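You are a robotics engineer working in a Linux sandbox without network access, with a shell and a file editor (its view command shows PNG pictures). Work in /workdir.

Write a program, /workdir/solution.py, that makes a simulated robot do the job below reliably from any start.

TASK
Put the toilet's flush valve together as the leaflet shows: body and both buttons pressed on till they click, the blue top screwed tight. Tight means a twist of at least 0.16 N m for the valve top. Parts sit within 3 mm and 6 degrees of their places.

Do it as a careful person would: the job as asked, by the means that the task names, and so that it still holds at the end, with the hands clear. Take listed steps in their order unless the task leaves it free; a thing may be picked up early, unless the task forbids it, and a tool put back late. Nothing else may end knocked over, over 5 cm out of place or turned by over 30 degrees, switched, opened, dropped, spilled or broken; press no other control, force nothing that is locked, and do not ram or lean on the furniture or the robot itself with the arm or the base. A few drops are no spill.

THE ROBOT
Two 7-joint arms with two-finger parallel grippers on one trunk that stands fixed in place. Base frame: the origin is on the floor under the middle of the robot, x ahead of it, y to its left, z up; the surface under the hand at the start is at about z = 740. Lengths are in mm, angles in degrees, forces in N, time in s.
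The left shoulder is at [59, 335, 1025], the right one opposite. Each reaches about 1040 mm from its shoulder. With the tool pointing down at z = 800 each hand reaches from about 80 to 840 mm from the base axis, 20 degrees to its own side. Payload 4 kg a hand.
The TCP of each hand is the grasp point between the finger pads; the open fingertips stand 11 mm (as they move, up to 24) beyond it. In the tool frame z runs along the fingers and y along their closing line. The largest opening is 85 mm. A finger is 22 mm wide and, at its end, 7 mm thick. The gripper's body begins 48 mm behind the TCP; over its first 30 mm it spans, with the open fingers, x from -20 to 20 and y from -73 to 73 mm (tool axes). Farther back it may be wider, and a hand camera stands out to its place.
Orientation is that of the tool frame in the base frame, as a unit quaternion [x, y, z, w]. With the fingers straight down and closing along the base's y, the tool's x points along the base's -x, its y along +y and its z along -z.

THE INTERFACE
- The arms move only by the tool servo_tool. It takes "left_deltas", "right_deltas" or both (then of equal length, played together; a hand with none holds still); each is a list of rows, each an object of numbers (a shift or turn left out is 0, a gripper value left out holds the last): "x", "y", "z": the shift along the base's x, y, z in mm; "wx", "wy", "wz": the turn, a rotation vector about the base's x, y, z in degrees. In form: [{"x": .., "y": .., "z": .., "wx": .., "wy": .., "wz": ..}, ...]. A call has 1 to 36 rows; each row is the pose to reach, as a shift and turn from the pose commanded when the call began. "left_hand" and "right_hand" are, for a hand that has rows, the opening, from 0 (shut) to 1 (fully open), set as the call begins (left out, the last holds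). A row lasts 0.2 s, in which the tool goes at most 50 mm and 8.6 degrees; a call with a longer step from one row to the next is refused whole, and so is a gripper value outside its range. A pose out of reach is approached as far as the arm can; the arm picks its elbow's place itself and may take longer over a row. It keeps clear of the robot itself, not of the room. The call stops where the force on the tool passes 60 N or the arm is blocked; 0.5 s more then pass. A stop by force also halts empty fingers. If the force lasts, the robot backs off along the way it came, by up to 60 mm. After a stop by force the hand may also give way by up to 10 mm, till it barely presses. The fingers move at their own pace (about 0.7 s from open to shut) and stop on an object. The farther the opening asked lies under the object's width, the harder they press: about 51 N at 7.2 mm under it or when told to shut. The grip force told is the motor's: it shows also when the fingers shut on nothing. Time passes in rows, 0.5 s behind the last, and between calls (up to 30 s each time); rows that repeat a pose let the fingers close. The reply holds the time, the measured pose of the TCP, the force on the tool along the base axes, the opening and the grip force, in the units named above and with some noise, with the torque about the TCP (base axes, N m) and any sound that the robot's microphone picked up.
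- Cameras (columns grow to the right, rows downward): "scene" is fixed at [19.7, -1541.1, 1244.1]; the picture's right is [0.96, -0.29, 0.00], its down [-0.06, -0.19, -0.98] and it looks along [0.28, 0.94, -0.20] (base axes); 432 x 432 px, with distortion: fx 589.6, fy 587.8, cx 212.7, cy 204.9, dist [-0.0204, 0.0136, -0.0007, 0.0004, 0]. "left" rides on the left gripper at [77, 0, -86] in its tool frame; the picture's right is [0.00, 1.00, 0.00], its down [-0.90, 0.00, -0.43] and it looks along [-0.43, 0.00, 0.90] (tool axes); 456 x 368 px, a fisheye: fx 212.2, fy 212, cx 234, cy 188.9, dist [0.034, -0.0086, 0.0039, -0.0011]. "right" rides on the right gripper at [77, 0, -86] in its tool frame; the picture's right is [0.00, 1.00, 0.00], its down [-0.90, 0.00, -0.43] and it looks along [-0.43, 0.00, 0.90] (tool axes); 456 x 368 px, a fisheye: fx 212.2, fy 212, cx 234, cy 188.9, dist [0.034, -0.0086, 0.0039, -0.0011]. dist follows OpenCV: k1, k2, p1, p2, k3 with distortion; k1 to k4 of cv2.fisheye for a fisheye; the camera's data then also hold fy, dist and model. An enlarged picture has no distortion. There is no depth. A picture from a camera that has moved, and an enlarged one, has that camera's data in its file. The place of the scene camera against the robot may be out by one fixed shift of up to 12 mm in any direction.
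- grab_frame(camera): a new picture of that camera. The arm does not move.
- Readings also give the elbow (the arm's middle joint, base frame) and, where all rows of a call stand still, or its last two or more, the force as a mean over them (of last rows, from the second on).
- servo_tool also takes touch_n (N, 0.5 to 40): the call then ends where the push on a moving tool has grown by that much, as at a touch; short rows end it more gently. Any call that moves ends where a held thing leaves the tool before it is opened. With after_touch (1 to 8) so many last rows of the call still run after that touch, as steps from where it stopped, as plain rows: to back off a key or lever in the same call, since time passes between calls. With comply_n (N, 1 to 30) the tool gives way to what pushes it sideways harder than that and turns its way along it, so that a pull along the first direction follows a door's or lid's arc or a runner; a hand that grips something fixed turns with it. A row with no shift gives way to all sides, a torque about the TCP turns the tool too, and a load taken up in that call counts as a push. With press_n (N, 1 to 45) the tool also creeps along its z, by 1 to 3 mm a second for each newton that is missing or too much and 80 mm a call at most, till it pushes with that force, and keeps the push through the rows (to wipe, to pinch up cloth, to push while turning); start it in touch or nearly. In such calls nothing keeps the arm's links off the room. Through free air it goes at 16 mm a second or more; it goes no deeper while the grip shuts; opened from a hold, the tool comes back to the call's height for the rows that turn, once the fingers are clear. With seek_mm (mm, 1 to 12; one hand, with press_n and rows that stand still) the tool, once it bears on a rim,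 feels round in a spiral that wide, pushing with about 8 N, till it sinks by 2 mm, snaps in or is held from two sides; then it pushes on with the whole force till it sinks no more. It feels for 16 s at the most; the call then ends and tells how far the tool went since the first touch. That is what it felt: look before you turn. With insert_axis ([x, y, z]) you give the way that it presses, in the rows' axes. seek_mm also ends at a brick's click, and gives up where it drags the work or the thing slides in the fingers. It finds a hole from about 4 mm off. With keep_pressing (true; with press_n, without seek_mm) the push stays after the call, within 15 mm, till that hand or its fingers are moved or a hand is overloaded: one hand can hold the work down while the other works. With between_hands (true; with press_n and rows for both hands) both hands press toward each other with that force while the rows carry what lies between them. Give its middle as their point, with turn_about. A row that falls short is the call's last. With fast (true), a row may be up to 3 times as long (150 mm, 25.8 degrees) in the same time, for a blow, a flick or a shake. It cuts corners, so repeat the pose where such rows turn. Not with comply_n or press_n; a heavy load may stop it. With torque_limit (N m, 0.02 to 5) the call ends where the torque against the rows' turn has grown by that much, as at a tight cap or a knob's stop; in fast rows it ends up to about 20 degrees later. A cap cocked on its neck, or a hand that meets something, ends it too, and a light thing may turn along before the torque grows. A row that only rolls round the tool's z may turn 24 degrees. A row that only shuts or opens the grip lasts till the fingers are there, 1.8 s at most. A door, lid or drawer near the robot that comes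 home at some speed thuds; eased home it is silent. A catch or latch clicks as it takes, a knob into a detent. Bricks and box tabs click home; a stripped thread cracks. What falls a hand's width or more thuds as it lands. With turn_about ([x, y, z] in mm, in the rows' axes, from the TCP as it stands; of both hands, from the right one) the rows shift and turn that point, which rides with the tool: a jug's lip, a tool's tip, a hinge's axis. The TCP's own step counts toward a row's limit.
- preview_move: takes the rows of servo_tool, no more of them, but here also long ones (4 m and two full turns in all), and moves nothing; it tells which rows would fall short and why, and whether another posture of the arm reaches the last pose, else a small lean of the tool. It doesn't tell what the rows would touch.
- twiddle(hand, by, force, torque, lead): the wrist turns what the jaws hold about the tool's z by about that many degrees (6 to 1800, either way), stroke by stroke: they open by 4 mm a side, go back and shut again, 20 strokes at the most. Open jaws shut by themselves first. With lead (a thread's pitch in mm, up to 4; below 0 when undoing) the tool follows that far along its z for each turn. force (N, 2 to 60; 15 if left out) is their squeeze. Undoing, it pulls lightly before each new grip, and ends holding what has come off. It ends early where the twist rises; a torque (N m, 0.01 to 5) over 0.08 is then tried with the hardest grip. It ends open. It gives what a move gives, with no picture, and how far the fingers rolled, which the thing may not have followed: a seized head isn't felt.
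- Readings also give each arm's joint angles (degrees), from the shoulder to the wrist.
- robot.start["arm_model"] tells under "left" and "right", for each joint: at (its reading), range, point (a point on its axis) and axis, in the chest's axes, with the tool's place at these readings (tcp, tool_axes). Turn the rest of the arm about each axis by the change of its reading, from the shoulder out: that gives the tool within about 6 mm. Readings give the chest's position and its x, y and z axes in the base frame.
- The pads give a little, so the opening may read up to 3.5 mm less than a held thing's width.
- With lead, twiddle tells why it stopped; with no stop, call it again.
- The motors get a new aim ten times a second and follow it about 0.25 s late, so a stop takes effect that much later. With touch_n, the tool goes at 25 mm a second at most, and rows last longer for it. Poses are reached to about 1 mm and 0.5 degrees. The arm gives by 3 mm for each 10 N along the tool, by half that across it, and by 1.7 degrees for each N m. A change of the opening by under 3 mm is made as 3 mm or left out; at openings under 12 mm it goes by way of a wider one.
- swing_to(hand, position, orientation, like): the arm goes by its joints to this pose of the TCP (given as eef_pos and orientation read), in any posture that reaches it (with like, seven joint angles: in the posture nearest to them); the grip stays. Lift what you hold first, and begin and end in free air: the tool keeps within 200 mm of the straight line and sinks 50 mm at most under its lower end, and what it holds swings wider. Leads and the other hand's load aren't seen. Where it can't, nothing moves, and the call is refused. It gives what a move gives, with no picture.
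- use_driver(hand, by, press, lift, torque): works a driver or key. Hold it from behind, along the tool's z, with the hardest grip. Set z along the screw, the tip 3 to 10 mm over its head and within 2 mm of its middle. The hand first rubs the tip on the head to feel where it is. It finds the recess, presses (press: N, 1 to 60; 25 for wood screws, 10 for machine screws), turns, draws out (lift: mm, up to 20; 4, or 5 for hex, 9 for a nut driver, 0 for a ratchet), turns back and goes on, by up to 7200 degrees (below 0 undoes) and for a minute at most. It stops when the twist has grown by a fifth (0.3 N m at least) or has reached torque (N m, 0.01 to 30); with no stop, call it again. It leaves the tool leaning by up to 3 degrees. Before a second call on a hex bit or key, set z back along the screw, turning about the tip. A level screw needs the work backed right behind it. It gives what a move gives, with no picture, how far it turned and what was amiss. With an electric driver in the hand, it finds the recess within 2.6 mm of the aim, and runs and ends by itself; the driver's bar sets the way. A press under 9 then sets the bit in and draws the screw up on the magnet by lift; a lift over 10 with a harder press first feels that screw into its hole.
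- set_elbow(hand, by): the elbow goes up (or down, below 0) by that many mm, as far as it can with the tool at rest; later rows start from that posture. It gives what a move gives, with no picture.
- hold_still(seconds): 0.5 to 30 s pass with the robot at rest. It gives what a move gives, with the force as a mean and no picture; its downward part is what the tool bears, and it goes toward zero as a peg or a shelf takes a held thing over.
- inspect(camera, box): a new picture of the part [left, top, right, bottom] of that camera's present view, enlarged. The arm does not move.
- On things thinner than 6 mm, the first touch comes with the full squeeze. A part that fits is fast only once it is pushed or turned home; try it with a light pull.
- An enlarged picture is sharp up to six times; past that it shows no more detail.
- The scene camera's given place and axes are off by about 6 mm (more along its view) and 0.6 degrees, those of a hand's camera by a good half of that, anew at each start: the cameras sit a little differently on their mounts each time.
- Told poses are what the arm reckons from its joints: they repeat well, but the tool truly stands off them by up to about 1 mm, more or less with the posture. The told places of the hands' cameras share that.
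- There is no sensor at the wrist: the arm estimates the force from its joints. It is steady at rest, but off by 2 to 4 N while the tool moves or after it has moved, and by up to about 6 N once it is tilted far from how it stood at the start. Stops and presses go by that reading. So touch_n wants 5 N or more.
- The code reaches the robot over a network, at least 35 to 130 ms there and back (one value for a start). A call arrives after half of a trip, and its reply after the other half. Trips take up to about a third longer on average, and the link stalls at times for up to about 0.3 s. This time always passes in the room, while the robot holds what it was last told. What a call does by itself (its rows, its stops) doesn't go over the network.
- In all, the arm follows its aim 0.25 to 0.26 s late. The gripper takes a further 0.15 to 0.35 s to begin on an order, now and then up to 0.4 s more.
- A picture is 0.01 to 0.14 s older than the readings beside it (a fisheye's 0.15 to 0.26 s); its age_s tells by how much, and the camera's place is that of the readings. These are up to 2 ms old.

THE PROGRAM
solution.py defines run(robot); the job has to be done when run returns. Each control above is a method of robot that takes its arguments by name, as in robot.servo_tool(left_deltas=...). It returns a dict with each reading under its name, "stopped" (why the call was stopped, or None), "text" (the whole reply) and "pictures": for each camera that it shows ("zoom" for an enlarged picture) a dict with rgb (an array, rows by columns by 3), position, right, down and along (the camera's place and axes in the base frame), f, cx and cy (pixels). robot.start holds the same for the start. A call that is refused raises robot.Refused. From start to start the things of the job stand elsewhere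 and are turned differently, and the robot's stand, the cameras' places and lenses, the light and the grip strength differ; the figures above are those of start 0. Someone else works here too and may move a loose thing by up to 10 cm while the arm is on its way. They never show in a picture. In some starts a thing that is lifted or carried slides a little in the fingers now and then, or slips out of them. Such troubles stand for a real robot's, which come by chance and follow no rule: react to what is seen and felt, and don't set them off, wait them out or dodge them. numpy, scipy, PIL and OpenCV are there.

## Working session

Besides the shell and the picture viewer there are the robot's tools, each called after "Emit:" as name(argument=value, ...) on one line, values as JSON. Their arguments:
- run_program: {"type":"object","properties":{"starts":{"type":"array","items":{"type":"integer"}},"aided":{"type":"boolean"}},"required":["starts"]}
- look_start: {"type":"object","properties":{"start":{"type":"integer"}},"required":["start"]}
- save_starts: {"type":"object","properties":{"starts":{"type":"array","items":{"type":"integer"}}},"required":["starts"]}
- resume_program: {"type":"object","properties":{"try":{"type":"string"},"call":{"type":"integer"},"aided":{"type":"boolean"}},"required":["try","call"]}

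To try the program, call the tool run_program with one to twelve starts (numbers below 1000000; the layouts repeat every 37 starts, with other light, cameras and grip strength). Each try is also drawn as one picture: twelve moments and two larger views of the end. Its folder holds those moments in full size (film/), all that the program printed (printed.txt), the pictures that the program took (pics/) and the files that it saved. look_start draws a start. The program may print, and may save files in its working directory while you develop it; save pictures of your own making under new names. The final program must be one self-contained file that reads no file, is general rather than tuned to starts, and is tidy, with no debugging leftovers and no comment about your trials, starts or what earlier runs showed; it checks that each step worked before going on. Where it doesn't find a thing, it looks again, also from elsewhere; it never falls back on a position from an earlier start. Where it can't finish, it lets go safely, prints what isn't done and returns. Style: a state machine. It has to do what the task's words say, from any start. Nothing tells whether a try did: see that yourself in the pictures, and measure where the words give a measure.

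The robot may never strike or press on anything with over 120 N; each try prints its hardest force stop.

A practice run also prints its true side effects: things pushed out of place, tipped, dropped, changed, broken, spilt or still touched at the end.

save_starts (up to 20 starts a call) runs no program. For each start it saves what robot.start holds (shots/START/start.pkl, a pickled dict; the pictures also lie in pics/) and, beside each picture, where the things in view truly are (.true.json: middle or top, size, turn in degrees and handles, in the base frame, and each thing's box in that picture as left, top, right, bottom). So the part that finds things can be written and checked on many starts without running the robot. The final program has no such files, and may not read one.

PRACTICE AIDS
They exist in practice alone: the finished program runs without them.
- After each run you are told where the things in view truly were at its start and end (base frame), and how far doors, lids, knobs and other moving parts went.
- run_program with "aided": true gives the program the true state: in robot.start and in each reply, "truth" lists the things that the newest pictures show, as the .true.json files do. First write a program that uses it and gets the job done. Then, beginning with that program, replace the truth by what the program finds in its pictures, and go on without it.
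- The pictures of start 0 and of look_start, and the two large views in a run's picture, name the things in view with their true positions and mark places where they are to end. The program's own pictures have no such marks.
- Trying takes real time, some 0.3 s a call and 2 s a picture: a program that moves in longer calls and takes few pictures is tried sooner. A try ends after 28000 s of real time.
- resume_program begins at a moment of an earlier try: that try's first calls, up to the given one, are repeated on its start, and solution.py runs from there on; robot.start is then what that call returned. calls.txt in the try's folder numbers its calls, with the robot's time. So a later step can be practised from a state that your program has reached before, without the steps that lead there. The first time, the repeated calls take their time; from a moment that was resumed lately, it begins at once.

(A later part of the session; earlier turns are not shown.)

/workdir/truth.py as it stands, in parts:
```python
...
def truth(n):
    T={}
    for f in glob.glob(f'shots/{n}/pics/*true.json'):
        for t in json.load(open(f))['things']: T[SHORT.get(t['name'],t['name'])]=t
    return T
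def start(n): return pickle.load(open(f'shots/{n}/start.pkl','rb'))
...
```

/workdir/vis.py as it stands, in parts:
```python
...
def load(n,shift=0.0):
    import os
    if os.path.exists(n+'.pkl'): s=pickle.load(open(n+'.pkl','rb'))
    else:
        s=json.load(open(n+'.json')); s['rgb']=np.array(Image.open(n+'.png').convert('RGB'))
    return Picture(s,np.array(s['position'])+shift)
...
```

```bash
cd /workdir && cat vis.py truth.py t9.py k1.py xlib.py mk.sh pr.sh
```

```text
import pickle,glob,sys,time,json
for f in sorted(glob.glob('/workdir/src/[a-z]_*.py')): exec(compile(open(f).read(),f,'exec'))
from PIL import Image
def load(n,shift=0.0):
    import os
    if os.path.exists(n+'.pkl'): s=pickle.load(open(n+'.pkl','rb'))
    else:
        s=json.load(open(n+'.json')); s['rgb']=np.array(Image.open(n+'.png').convert('RGB'))
    return Picture(s,np.array(s['position'])+shift)
def overlay(p,solids,others=(),k=2,text='',edges=True,sk=()):
    im=cv2.resize(np.uint8(255*(p.rgb/255)**.8),None,fx=k,fy=k,interpolation=cv2.INTER_CUBIC)
    if edges:
        for q in ((p.edges[0]+.5)*k-.5).round().astype(int):
            if 0<=q[0]<im.shape[1] and 0<=q[1]<im.shape[0]: im[q[1],q[0]]=(0,255,0)
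    for s in [sketch_of(p,s,[o for o in list(others)+list(solids) if o is not s and o.shape is not s.shape]) for s in solids]+list(sk):
        for q in ((p.project(s.points)+.5)*k-.5): cv2.circle(im,(int(q[0]*16),int(q[1]*16)),20,(255,0,0),-1,cv2.LINE_AA,4)
    im=np.ascontiguousarray(im[::-1,::-1]); cv2.putText(im,text,(4,16),0,.55,(255,255,0),1,cv2.LINE_AA)
    return im
def sheet(ims,cols,out='m.png'):
    h=max(i.shape[0] for i in ims);w=max(i.shape[1] for i in ims);M=np.zeros((h*-(-len(ims)//cols),w*cols,3),np.uint8)
    for k,i in enumerate(ims): M[k//cols*h:k//cols*h+i.shape[0],k%cols*w:k%cols*w+i.shape[1]]=i
    Image.fromarray(M).save(out)
import json,glob,numpy as np,pickle
SHORT={'valve outlet':'outlet','outlet washer':'washer','lift tube':'tube','ring float':'float','valve body':'body','valve top':'top','large flush button':'large button','small flush button':'small button','flush valve board':'board','flush valve leaflet':'leaflet'}
def truth(n):
    T={}
    for f in glob.glob(f'shots/{n}/pics/*true.json'):
        for t in json.load(open(f))['things']: T[SHORT.get(t['name'],t['name'])]=t
    return T
def start(n): return pickle.load(open(f'shots/{n}/start.pkl','rb'))
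if __name__=='__main__':
  for n in range(20):
    T=truth(n);b=T['board'];l=T.get('leaflet',dict(yaw=np.nan,size=0));a=np.radians(b['yaw']+90);R=np.array([[np.cos(a),np.sin(a)],[-np.sin(a),np.cos(a)]])
    f=lambda k:(R@(np.array(T[k]['centre'][:2])-b['centre'][:2])).round().astype(int).tolist() if k in T else None
    print(n,b['centre'][:2],b['yaw'],'leaf',f('leaflet'),l['yaw']-b['yaw'],*[f'{k[:3]}{f(k)}'+(f"/{T[k]['tilt']}" if k in T and T[k]['tilt'] else '') for k in ['outlet','washer','float','tube','body','top','large button','small button']],[k for k in T if k not in SHORT.values()])
from vis import *
from truth import truth,start
mounts=pickle.load(open('mounts.pkl','rb'))
for (st,h),m in mounts.items():
    meta,_=pickle.load(open(f'runs/012_start{st}/meta.pkl','rb')); _,(t,R),op,_=meta[f'{h}_pad50']
    p=load(f'runs/012_start{st}/{h}_pad50'); t0=time.time(); sc,sh=find_pads(p,t,R,op); print(st,h,round(sc,2),(-sh@R-m[:3]).round(2),round(time.time()-t0,1))
def startpics(n):
    s=start(n); P=[]
    for h in('left','right'):
        R=Rotation.from_quat(s[h+'_orientation']).as_matrix(); B=hand_balls(85.); sh=s['pictures'][h]
        P.append(Picture(sh,sh['position'],np.column_stack([s[h+'_eef_pos']+B[:,:3]@R.T,B[:,3]+2])))
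    return P
ims=[]
for n in range(20):
    T=truth(n); P=startpics(n); t0=time.time()
    b=find_plate(P,board_border(),Plate(np.array([550,0,BOARD_Z]),0),[300,300,64],np.array([18,18,4.])); t1=time.time()
    l=find_plate(P,drawing_borders(),Plate(b.world([220,-130,-8]),b.yaw),[90,160,21],np.array([8,8,3.])); t2=time.time()
    tl=T.get('leaflet'); e=None
    if tl: e=l.local(np.array(tl['centre'])-96.5*heading(tl['yaw']+90))[:2].round(),round(l.yaw-tl['yaw']-90,1)
    print(n,round(b.score,2),(b.origin-T['board']['centre'])[:2].round(),round(b.yaw-90-T['board']['yaw'],1),'leaf',round(l.score,2),e,b.local(l.origin).round(),round(l.yaw-b.yaw),round(t1-t0,1),round(t2-t1,1))
    if n in(2,9,12,16,18,19):
      for p in P:
        p.rgb[p.free<200]+=[0,0,90]; p.rgb=p.rgb.clip(0,255); ims.append(overlay(p,[],k=1,edges=False,text=str(n),sk=[Sketch(b.world(board_border()[0]),0),Sketch(l.world(drawing_borders()[0]),0)]))
sheet(ims,4)
import pickle,numpy as np
from scipy.spatial.transform import Rotation as Rot
log,model,chest=pickle.load(open('runs/011_start0/log.pkl','rb'))
def fk(h,q):
    m=model[h]; R=np.eye(3); t=np.array(chest,float); P=[];A=[]
    for i in range(7):
        p=np.array(m['point'][i]);a=np.array(m['axis'][i]); P.append(R@p+t);A.append(R@a)
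        r=Rot.from_rotvec(a/np.linalg.norm(a)*np.radians(q[i]-m['at'][i])).as_matrix()
        t=t+R@(p-r@p); R=R@r
    tcp=R@np.array(m['tcp'])+t
    return tcp,R@np.array(m['tool_axes']).T,np.array(P),np.array(A)
def sim(h,q,p0,R0,p1,R1,W=np.ones(7),lam=1e-3,n=30,ko=.3,null=0):
    q=np.array(q,float); lim=np.array(model[h]['range']); w=Rot.from_matrix(R1@R0.T).as_rotvec()
    for i in list(range(1,n+1))+[n]*3:
        p=p0+(p1-p0)*i/n; R=Rot.from_rotvec(w*i/n).as_matrix()@R0
        for _ in range(2):
            t,Rt,P,A=fk(h,q)
            e=np.r_[(p-t)/1000,ko*Rot.from_matrix(R@Rt.T).as_rotvec()]
            J=np.vstack([np.cross(A,(t-P)/1000).T,ko*A.T]); Wi=W.copy()
            for _ in range(3):
                dq=np.degrees(Wi*(J.T@np.linalg.solve((J*Wi)@J.T+lam**2*np.eye(6),e)))
                bad=((q+dq>lim[:,1])|(q+dq<lim[:,0]))&(Wi>0)
                if not bad.any(): break
                Wi[bad]=0
            q=np.clip(q+np.clip(dq,-15,15),lim[:,0],lim[:,1])
    return q
if __name__=='__main__':
  for h,q0,p0,R0,p1,R1,q1,(pm,Rm),el in log:
    q=sim(h,q0,p0,R0,p1,R1,lam=.01)
    print(h[0],np.round(q1).astype(int),'pred err',np.round(q-q1).astype(int),'fk',np.round(fk(h,q1)[0]-pm,1))
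import numpy as np, time
from PIL import Image
from scipy.spatial.transform import Rotation as Rot
def unit(v): v=np.asarray(v,float); return v/np.linalg.norm(v)
def Rz(a): return Rot.from_euler('z',a,degrees=True).as_matrix()
def Ry(a): return Rot.from_euler('y',a,degrees=True).as_matrix()
def Rx(a): return Rot.from_euler('x',a,degrees=True).as_matrix()
DOWN=np.diag([-1.,1,-1])
CAMP=np.array([77.,0,-86])
def tool(yaw=0,pitch=0,roll=0):
    return Rz(yaw)@Ry(-pitch)@DOWN@Rz(roll)
def project(p,X):
    X=np.atleast_2d(np.asarray(X,float))-p['position']
    c=np.stack([X@p['right'],X@p['down'],X@p['along']],-1)
    if p.get('model')=='fisheye':
        r=np.hypot(c[:,0],c[:,1]); th=np.arctan2(r,c[:,2]); k=p['dist']
        d=th*(1+k[0]*th**2+k[1]*th**4+k[2]*th**6+k[3]*th**8)/np.maximum(r,1e-9)
        return np.stack([p['f']*c[:,0]*d+p['cx'],p['fy']*c[:,1]*d+p['cy']],-1)
    return np.stack([p['f']*c[:,0]/c[:,2]+p['cx'],p['f']*c[:,1]/c[:,2]+p['cy']],-1)
class X:
    def __init__(s,robot):
        s.r=robot; s.last=dict(robot.start); s.truth={}; s.note(robot.start); s.lens={k:v for k,v in robot.start['pictures'].items()}
    def note(s,r):
        s.last.update(r)
        for t in r.get('truth',[]) or []: s.truth[t['name']]=t
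        return r
    def pose(s,h): return np.array(s.last[h+'_eef_pos']),Rot.from_quat(s.last[h+'_orientation']).as_matrix()
    def move(s,h,pos=None,R=None,op=None,step=45,astep=8,hold=1,**kw):
        for _ in range(3):
            p0,R0=s.pose(h)
            p=p0 if pos is None else np.asarray(pos,float); Rr=R0 if R is None else R
            w=Rot.from_matrix(Rr@R0.T).as_rotvec(degrees=True); d=p-p0
            n=int(max(1,np.ceil(np.linalg.norm(d)/step),np.ceil(np.linalg.norm(w)/astep)))
            m=min(n,36-hold)
            fr=[(i+1)/n for i in range(m)]; fr+= [fr[-1]]*hold
            rows=[dict(x=d[0]*f,y=d[1]*f,z=d[2]*f,wx=w[0]*f,wy=w[1]*f,wz=w[2]*f) for f in fr]
            a={h+'_deltas':rows}; a.update(kw)
            if op is not None: a[h+'_hand']=float(np.clip(op/85,0,1))
            r=s.note(s.r.servo_tool(**a))
            if m==n or r['stopped']: break
        p1,R1=s.pose(h)
        print(h,'move err',np.round(p1-p,1),round(np.degrees(Rot.from_matrix(R1@Rr.T).magnitude()),1),'F',r[h+'_wrist_force'],'open',r[h+'_opening'],r[h+'_grasp_force'],'stop',r['stopped'],'pics',list(r.get('pictures',{})), 't',r['time_s'])
        return r
    def grip(s,h,op):
        return s.move(h,op=op,hold=5)
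    def frame(s,h,name=None):
        r=s.note(s.r.grab_frame(camera=h)); p=r['pictures'][h]; s.lens[h]=p
        if name: s.save(p,name)
        return p
    def save(s,p,name):
        import pickle
        Image.fromarray(p['rgb']).save(name+'.png'); pickle.dump(p,open(name+'.pkl','wb'))
    def cam(s,h):
        p=dict(s.lens[h])
        if h!='scene':
            t,R=s.pose(h); p['position']=t+R@CAMP; p['right']=R@[0,1,0]; p['down']=R@unit([-.9028,0,-.4301]); p['along']=R@unit([-.4301,0,.9028])
        return p
    def zoom(s,h,c,rad,name=None):
        p=s.cam(h); u=project(p,c)[0]; d=np.linalg.norm(np.asarray(c)-p['position']); r=p['f']*rad/d
        H,W=p['rgb'].shape[:2]
        box=[max(0,u[0]-r),max(0,u[1]-r),min(W,u[0]+r),min(H,u[1]+r)]
        z=s.note(s.r.inspect(camera=h,box=[int(round(b)) for b in box]))['pictures']['zoom']
        if name: s.save(z,name)
        return z
    def view(s,h,c,dist,yaw,pitch):
        "camera axis through c; pitch = tool's lean forward"
        R=tool(yaw,pitch); al=R@unit([-.4301,0,.9028])
        return s.move(h,np.asarray(c)-al*dist-R@CAMP,R)
def ext(w): return 11+57.15*(np.sqrt(1-((w/2-5.3)/57.15)**2)-0.759)
def ext(w): return 10.6+57.15*(np.sqrt(1-((w/2-5.3)/57.15)**2)-0.759)
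def show(r,h):
    print('   ->',{k:r.get(k) for k in ('time_s',h+'_eef_pos',h+'_wrist_force',h+'_ft_torque',h+'_opening',h+'_grasp_force',h+'_joint angles')})
    print('      ',[l for l in r['text'].split('\n') if not l.startswith(('left_','right_','chest','time_s'))])
def tell(x,h,*names):
    x.frame(h)
    for n in names: print('   TRUTH',x.truth[n])
#!/bin/bash
cat xlib.py $1 > solution.py
#!/bin/bash
d=$(ls -d runs/* | tail -1); date; echo $d
cat $d/printed.txt | sed 's/left_//g; s/right_//g; s/"[a-z]* joints allow[^"]*"//; s/pics \[\]//; s/; the commanded pose now lies on the row.s line, as far along as the tool got//' | cut -c1-${1:-260} | grep -v "^ *\[\]$"
```

```bash
cd /workdir && cat montage.py && ls runs runs/012_start0 | head -120 && cat e10.py && python3 truth.py
```

```text
import sys
from PIL import Image, ImageDraw
def montage(files,out,cols=3,scale=1.0,rot=0):
    ims=[Image.open(f).convert('RGB') for f in files]
    if rot: ims=[i.rotate(rot,expand=True) for i in ims]
    ims=[i.resize((int(i.width*scale),int(i.height*scale)),Image.LANCZOS) for i in ims]
    w=max(i.width for i in ims);h=max(i.height for i in ims)
    rows=(len(ims)+cols-1)//cols
    M=Image.new('RGB',(w*cols,h*rows))
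    for k,i in enumerate(ims):
        d=ImageDraw.Draw(i); d.text((3,3),'/'.join(files[k].split('/')[-3:])[-40:],fill=(255,255,0))
        M.paste(i,((k%cols)*w,(k//cols)*h))
    M.save(out)
if __name__=='__main__':
    out=sys.argv[1];cols=int(sys.argv[2]);scale=float(sys.argv[3]);rot=int(sys.argv[4])
    montage(sys.argv[5:],out,cols,scale,rot)
runs:
002_start0
003_start0
004_start0
005_start0
006_start0
007_start0
008_start0
009_start0
010_start0
011_start0
012_start0
012_start37
012_start74

runs/012_start0:
calls.txt
film
film.png
left_body0.pkl
left_body0.png
left_body1.pkl
left_body1.png
left_float0.pkl
left_float0.png
left_float1.pkl
left_float1.png
left_out0.pkl
left_out0.png
left_out1.pkl
left_out1.png
left_out2.pkl
left_out2.png
left_out3.pkl
left_out3.png
left_out4.pkl
left_out4.png
left_out5.pkl
left_out5.png
left_pad20.pkl
left_pad20.png
left_pad50.pkl
left_pad50.png
left_pad85.pkl
left_pad85.png
left_tube0.pkl
left_tube0.png
left_tube1.pkl
left_tube1.png
left_wash0.pkl
left_wash0.png
left_wash1.pkl
left_wash1.png
left_wide.pkl
left_wide.png
meta.pkl
pics
printed.txt
right_lb0.pkl
right_lb0.png
right_lb1.pkl
right_lb1.png
right_out0.pkl
right_out0.png
right_out1.pkl
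right_out1.png
right_out2.pkl
right_out2.png
right_out3.pkl
right_out3.png
right_out4.pkl
right_out4.png
right_out5.pkl
right_out5.png
right_pad20.pkl
right_pad20.png
right_pad50.pkl
right_pad50.png
right_pad85.pkl
right_pad85.png
right_sb0.pkl
right_sb0.png
right_sb1.pkl
right_sb1.png
right_top0.pkl
right_top0.png
right_top1.pkl
right_top1.png
right_wide.pkl
right_wide.png
solution.py
def run(robot):
    import pickle
    x=X(robot)
    for c in ('left','right','scene'): x.frame(c)
    T={k:np.array(v['centre'],float) for k,v in x.truth.items()}
    meta={}
    def z(h,c,rad,name):
        x.zoom(h,c,rad,name); meta[name]=(h,x.pose(h),x.last[h+'_opening'],np.array(c))
    def hover(h,c,R,d):
        al=R@unit([-.30,0,.95]); return x.move(h,np.asarray(c)-al*d-R@CAMP,R)
    park={'left':([330,450,1050],tool(90,0)),'right':([330,-450,1050],tool(-90,0))}
    for h in park: x.move(h,*park[h])
    O=T['valve outlet']
    for h,s in (('left',1),('right',-1)):
        x.move(h,[430,150*s,960],tool(90*s,0)); x.frame(h,h+'_wide')
        t,R=x.pose(h); z(h,t+R@[0,0,0],62,h+'_pad85')
        x.grip(h,50); t,R=x.pose(h); z(h,t+R@[0,0,5],42,h+'_pad50')
        x.grip(h,20); t,R=x.pose(h); z(h,t+R@[0,0,8],27,h+'_pad20')
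        x.grip(h,85)
        for k,(yaw,d) in enumerate([(90,330),(90,190),(150,190),(210,190),(210,330),(270,190)]):
            hover(h,O,tool(yaw*s,0),d); z(h,O,58,f'{h}_out{k}')
        hover(h,O,tool(180*s,0),330); hover(h,O,tool(90*s,0),330)
        for n,k,rad in ([('outlet washer','wash',28),('ring float','float',34),('valve body','body',72),('lift tube','tube',50)] if s>0 else [('valve top','top',40),('large flush button','lb',20),('small flush button','sb',20)]):
            c=T[n]; R=tool(90*s,0); near=200 if k in('body','tube') else 165
            hover(h,c,R,near+140); z(h,c,rad,f'{h}_{k}0')
            hover(h,c,R,near); z(h,c,rad,f'{h}_{k}1')
            hover(h,c,R,near+140)
        t=x.last['time_s']; r=robot.swing_to(hand=h,position=park[h][0],orientation=Rot.from_matrix(park[h][1]).as_quat().tolist())
        print('swing',r['time_s']-t,x.last[h+'_joint angles'],r['text']); x.note(r)
    pickle.dump((meta,x.truth),open('meta.pkl','wb'))
0 [450.0, 55.0] -87.0 leaf [315, -176] 1.0 out[-10, -20] was[-71, 120] flo[-41, 215] tub[104, 0] bod[48, 134]/90 top[-124, 7] lar[35, -235] sma[123, -212] []
1 [560.0, -98.0] -92.0 leaf [324, -142] 10.0 out[-24, -61] was[-70, 120] flo[-41, 215] tub[-133, -12] bod[128, 96]/90 top[13, -267] lar[140, -110] sma[-12, 128] []
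2 [549.0, -89.0] -93.0 leaf None nan out[4, 19] was[-69, 121] flo[-39, 215] tub[64, -92] bod[-15, -198]/90 top[-121, 6] lar[-122, 97] sma[93, 56] []
3 [509.0, 57.0] -90.0 leaf None nan out[7, -31] was[-70, 121] flo[-39, 215] tub[109, -5] bod[103, -159]/90 top[-53, -169] lar[-168, -162] sma[-73, -8] []
4 [456.0, 116.0] -91.0 leaf [332, -148] 9.0 out[-16, 19] was[-69, 120] flo[-39, 215] tub[100, 113] bod[125, -55]/90 top[87, -231] lar[-154, -236]/32 sma[-158, 13]/90 []
5 [513.0, -59.0] -93.0 leaf [308, -156] 6.0 out[-17, 16] was[-70, 119] flo[-41, 214] tub[86, 61] bod[115, -225]/90 top[-150, -124]/16 lar[-123, -248] sma[57, -92] []
6 [520.0, 104.0] -93.0 leaf [316, -109] 0.0 out[-6, 29] was[-70, 119] flo[-41, 214] tub[130, -77] bod[-2, -109]/90 top[-127, -11] lar[-109, -214] sma[-129, -117] []
7 [555.0, 45.0] -90.0 leaf [323, -135] 0.0 out[37, 28] was[-70, 120] flo[-40, 215] tub[-133, -59] bod[103, -172]/90 top[-19, -255] lar[-2, 137] sma[-160, -233]/90 []
8 [506.0, -67.0] -91.0 leaf [333, -98] -3.0 out[3, 35] was[-71, 119] flo[-42, 214] tub[86, -10] bod[102, -97]/90 top[61, -217] lar[-52, -67] sma[-133, -172] []
9 [555.0, -5.0] -90.0 leaf None nan out[38, -61] was[-70, 120] flo[-40, 215] tub[16, 79] bod[-80, 0]/90 top[-13, -152] lar[-171, -60] sma[-103, -321] ['filter housing']
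10 [505.0, 106.0] -92.0 leaf None nan out[25, 0] was[-69, 121] flo[-39, 216] tub[-98, 28] bod[-83, -149]/90 top[-25, -294]/12 lar[-44, -2] sma[23, -81] []
11 [508.0, -4.0] -86.0 leaf [288, -209] 0.0 out[-3, 8] was[-70, 119] flo[-40, 214] tub[119, 73] bod[-109, -265]/90 top[74, -90] lar[-144, -74] sma[11, 80] []
12 [396.0, 28.0] -87.0 leaf [282, -132] -4.0 out[32, 21] was[-70, 121] flo[-39, 215] tub[184, -79]/48 bod[69, -252]/90 top[-124, -244] lar[-58, -21] sma[-5, 133] []
13 [511.0, -59.0] -91.0 leaf None nan out[-2, -12] was[-69, 121] flo[-39, 215] tub[-136, -49] bod[32, -162]/90 top[129, 62] lar[-155, 43]/23 sma[110, -192] []
14 [468.0, -34.0] -89.0 leaf [278, -166] 4.0 out[-40, -29] was[-71, 119] flo[-41, 215] tub[96, -8] bod[1, -236]/90 top[55, 62] lar[-137, -107] sma[37, 128] []
15 [468.0, -27.0] -91.0 leaf [284, -102] 0.0 out[-18, -5] was[-70, 121] flo[-39, 215] tub[-178, 1] bod[96, 108]/90 top[-113, -206] lar[91, -68] sma[-101, 55] []
16 [671.0, 22.0] -43.0 leaf None nan out[-3, 37] was[-69, 120] flo[-39, 215] tub[-96, -21] bod[126, 44]/90 top[-5, -305]/9 lar[-127, -81] sma[107, -83] []
17 [399.0, -58.0] -88.0 leaf [313, -136] -3.0 out[35, 20] was[-69, 120] flo[-39, 215] tub[-136, -110] bod[122, -165]/90 top[-10, -301]/10 lar[124, 11] sma[92, -66] []
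18 [657.0, 44.0] -135.0 leaf [346, -161] -11.0 out[38, -14] was[-71, 120] flo[-40, 216] tub[141, 69] bod[-117, -94]/90 top[34, -216] lar[123, -209] sma[-78, 8] []
19 [451.0, 35.0] -86.0 leaf None nan out[-34, -24] was[-70, 120] flo[-39, 215] tub[127, 26] bod[101, 126]/90 top[-153, -64]/14 lar[-139, 56] sma[-31, -217] []
```

View /workdir/m.png

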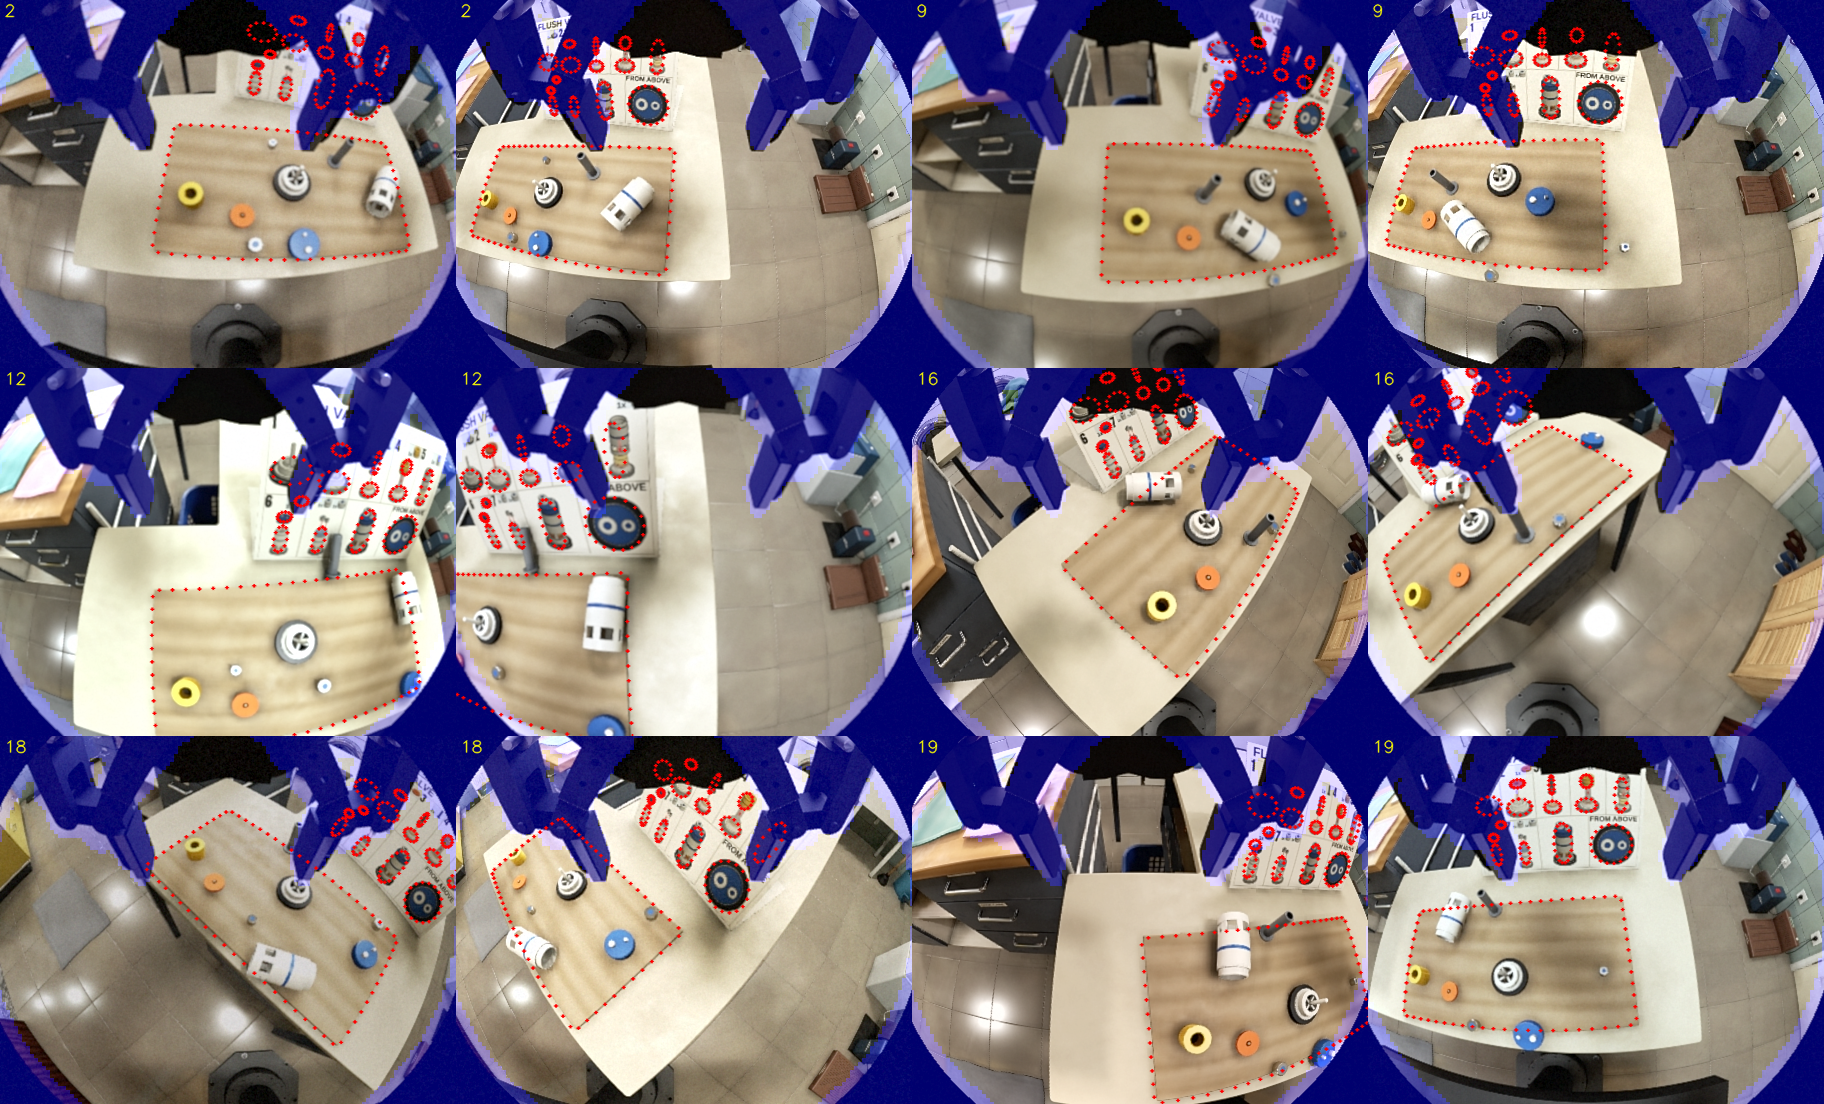

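```bash
cd /workdir && grep -h -o "stop [a-zA-Z].\{0,200\}" runs/0*/printed.txt | grep -v "stop None" | sed 's/pics.*//; s/[0-9.]\+/N/g' | sort | uniq -c | sort -rn | head -20; grep -h -i "twiddle\|rolled\|fall short\|in reach\|heard" runs/0*/printed.txt | cut -c1-330 | sed 's/[0-9.]\+/N/g' | sort | uniq -c | sort -rn | head -14
python3 - <<'E'
import pickle,numpy as np,json,glob
for st in (0,37,74):
  for h in('left','right'):
    out=[]
    for n in ['wide','out0','out1','out3','out4']+(['wash1','float1','body1','tube1'] if h=='left' else ['top1','lb1','sb1']):
        s=pickle.load(open(f'runs/012_start{st}/{h}_{n}.pkl','rb')); a=s['rgb'].astype(float).reshape(-1,3); l=np.log(a+6)
        m=(l[:,0]-l[:,2]>.25)&(l[:,0]-l[:,2]<.75)&(l[:,0]-l[:,1]<.33)
        out.append(np.median(a[m],0).astype(int).tolist())
    print(st,h,out)
s=pickle.load(open('shots/0/start.pkl','rb')); print(s.keys()); print(s['arm_model']['left']); print({k:(v if k!='rgb' else v.shape) for k,v in s['pictures']['left'].items()})
from truth import truth
print(truth(9)['filter housing'])
E
```

```text
     10 stop stopped in row N (right hand): the force on the tool changed by as much as was asked; the commanded pose now lies on the row's line, as far along as the tool got 
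      5 stop stopped in row N (left hand): the force on the tool changed by as much as was asked; the commanded pose now lies on the row's line, as far along as the tool got 
      1 stop stopped in row N (left hand): the arm was blocked; the commanded pose is now the measured one 
      6       every row is in reach N N N [-N, N, -N, N, -N, -N, N]
      3       every row is in reach N N N [-N, N, -N, N, N, N, N]
      2 N [ N  N -N] [N N N] every row is in reach
      2 -N [-N -N -N] [-N -N  N] every row is in reach
      2       every row is in reach N N N [N, N, N, N, -N, N, -N]
      2       every row is in reach N N N [N, N, -N, N, N, N, N]
      2        ["right joints allow a turn about the tool's z of: [N, -N]", 'heard: snap']
      1 {'stopped': None, 'text': 'right hand would fall short: row N (row N: joint N, N at its end (N is at the shoulder); short by N mm and N degrees; another posture of the arm reaches the last pose)', 'right hand would fall short': 'row N (row N: joint N, N at its end (N is at the shoulder); short by N mm and N degrees; an
      1 {'stopped': None, 'text': 'every row is in reach', 'every row is in reach': '', 'truth': [{'name': 'valve outlet', 'centre': [N, N, N], 'size': [N, N, N], 'yaw': -N, 'tilt': N, 'foot_top_z': [N, N]}, {'name': 'outlet washer', 'centre': [N, N, N], 'size': [N, N, N], 'yaw': -N
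      1 right hand would fall short: row N (row N: joint N at its end (N is at the shoulder); short by N mm and N degrees; no clear posture reaches the last pose from here; it does with the tool turned by [N, -N, N] degrees about the base axes)
      1 N [N, N, N] yaw N [N, N, N] [-N, N, N] [-N, -N, -N] N ['fingers rolled: N', 'strokes: N', 'stopped: the twist at the wrist rose to the torque asked for']
      1 N [N, N, N] yaw N [N, -N, -N] [N, N, N] [-N, -N, -N] N ['fingers rolled: N', 'strokes: N', 'stopped: the twist at the wrist rose to the torque asked for']
      1 N [N, N, N] yaw N [N, -N, -N] [N, N, -N] [N, -N, N] N ['fingers rolled: N', 'strokes: N', 'stopped: the twist at the wrist rose to the torque asked for']
      1 N [N, N, N] yaw N [N, -N, -N] [N, N, -N] [N, -N, -N] N ['fingers rolled: N', 'strokes: N', 'stopped: the twist at the wrist rose to the torque asked for']
0 left [[145, 124, 90], [125, 103, 71], [145, 121, 86], [138, 116, 84], [162, 138, 101], [111, 91, 64], [130, 108, 77], [138, 116, 83], [144, 124, 91]]
0 right [[120, 102, 76], [120, 100, 72], [119, 98, 69], [106, 87, 61], [108, 89, 62], [87, 72, 52], [76, 60, 38], [76, 61, 40]]
37 left [[128, 102, 72], [109, 84, 57], [126, 99, 67], [133, 105, 71], [141, 111, 76], [97, 74, 51], [128, 97, 65], [131, 102, 69], [149, 117, 78]]
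37 right [[110, 90, 65], [178, 138, 92], [162, 127, 84], [140, 110, 76], [137, 108, 74], [116, 98, 70], [81, 61, 38], [93, 72, 47]]
74 left [[126, 106, 84], [121, 102, 79], [121, 102, 79], [149, 125, 94], [108, 91, 72], [102, 83, 66], [104, 88, 69], [135, 109, 85], [184, 151, 108]]
74 right [[133, 107, 82], [164, 130, 94], [137, 106, 79], [140, 111, 85], [118, 93, 70], [121, 97, 75], [67, 51, 35], [92, 70, 49]]
dict_keys(['stopped', 'text', 'time_s', 'left_eef_pos', 'left_orientation', 'left_wrist_force', 'left_ft_torque', 'left_opening', 'left_grasp_force', 'left_joint angles', 'left_elbow', 'right_eef_pos', 'right_orientation', 'right_wrist_force', 'right_ft_torque', 'right_opening', 'right_grasp_force', 'right_joint angles', 'right_elbow', 'chest position', 'chest axes', 'pictures', 'arm_model'])
{'at': [-9.76, 15.89, -22.37, 88.61, 6.16, 76.7, 166.71], 'range': [[-175.0, 175.0], [-126.0, 126.0], [-175.0, 175.0], [2.0, 145.0], [-175.0, 175.0], [-117.0, 117.0], [-175.0, 175.0]], 'point': [[60.0, 330.0, -128.4], [59.1, 335.3, 0.0], [114.8, 351.3, 202.3], [170.2, 354.9, 405.4], [366.4, 302.2, 358.2], [466.7, 278.4, 333.8], [466.7, 278.2, 166.4]], 'axis': [[0.0, 0.0, -1.0], [-0.1695, 0.9855, 0.0], [0.2698, 0.0464, 0.9618], [0.204, 0.9734, -0.1042], [0.9474, -0.2231, -0.2296], [0.2293, 0.9734, 0.0003], [0.0004, 0.0002, -1.0]], 'slides': [False, False, False, False, False, False, False], 'tcp': [466.8, 278.3, 24.3], 'tool_axes': [[-1.0, -0.0005, -0.0004], [-0.0005, 1.0, 0.0002], [0.0004, 0.0002, -1.0]]}
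{'position': array([ 390.2,  278.3, 1136. ]), 'right': array([-1.1e-03,  1.0e+00, -1.0e-04]), 'down': array([0.9028, 0.001 , 0.4301]), 'along': array([ 4.301e-01,  3.000e-04, -9.028e-01]), 'f': 212.2, 'cx': 234.0, 'cy': 188.9, 'fy': 212.0, 'dist': array([ 0.034 , -0.0086,  0.0039, -0.0011]), 'model': 'fisheye', 'age_s': 0.18, 'rgb': (368, 456, 3)}
{'name': 'filter housing', 'centre': [608.0, 68.0, 629.0], 'size': [56.0, 56.0, 123.0], 'yaw': 0.0, 'tilt': 0, 'foot_top_z': [568.0, 691.0]}
```

```bash
cd /workdir && python3 montage.py m.png 5 0.7 180 runs/012_start37/right_{wide,out0,top1,lb1,sb1}.png runs/012_start74/left_{wide,wash1,float1,body1,tube1}.png
```

```text
(no output)
```

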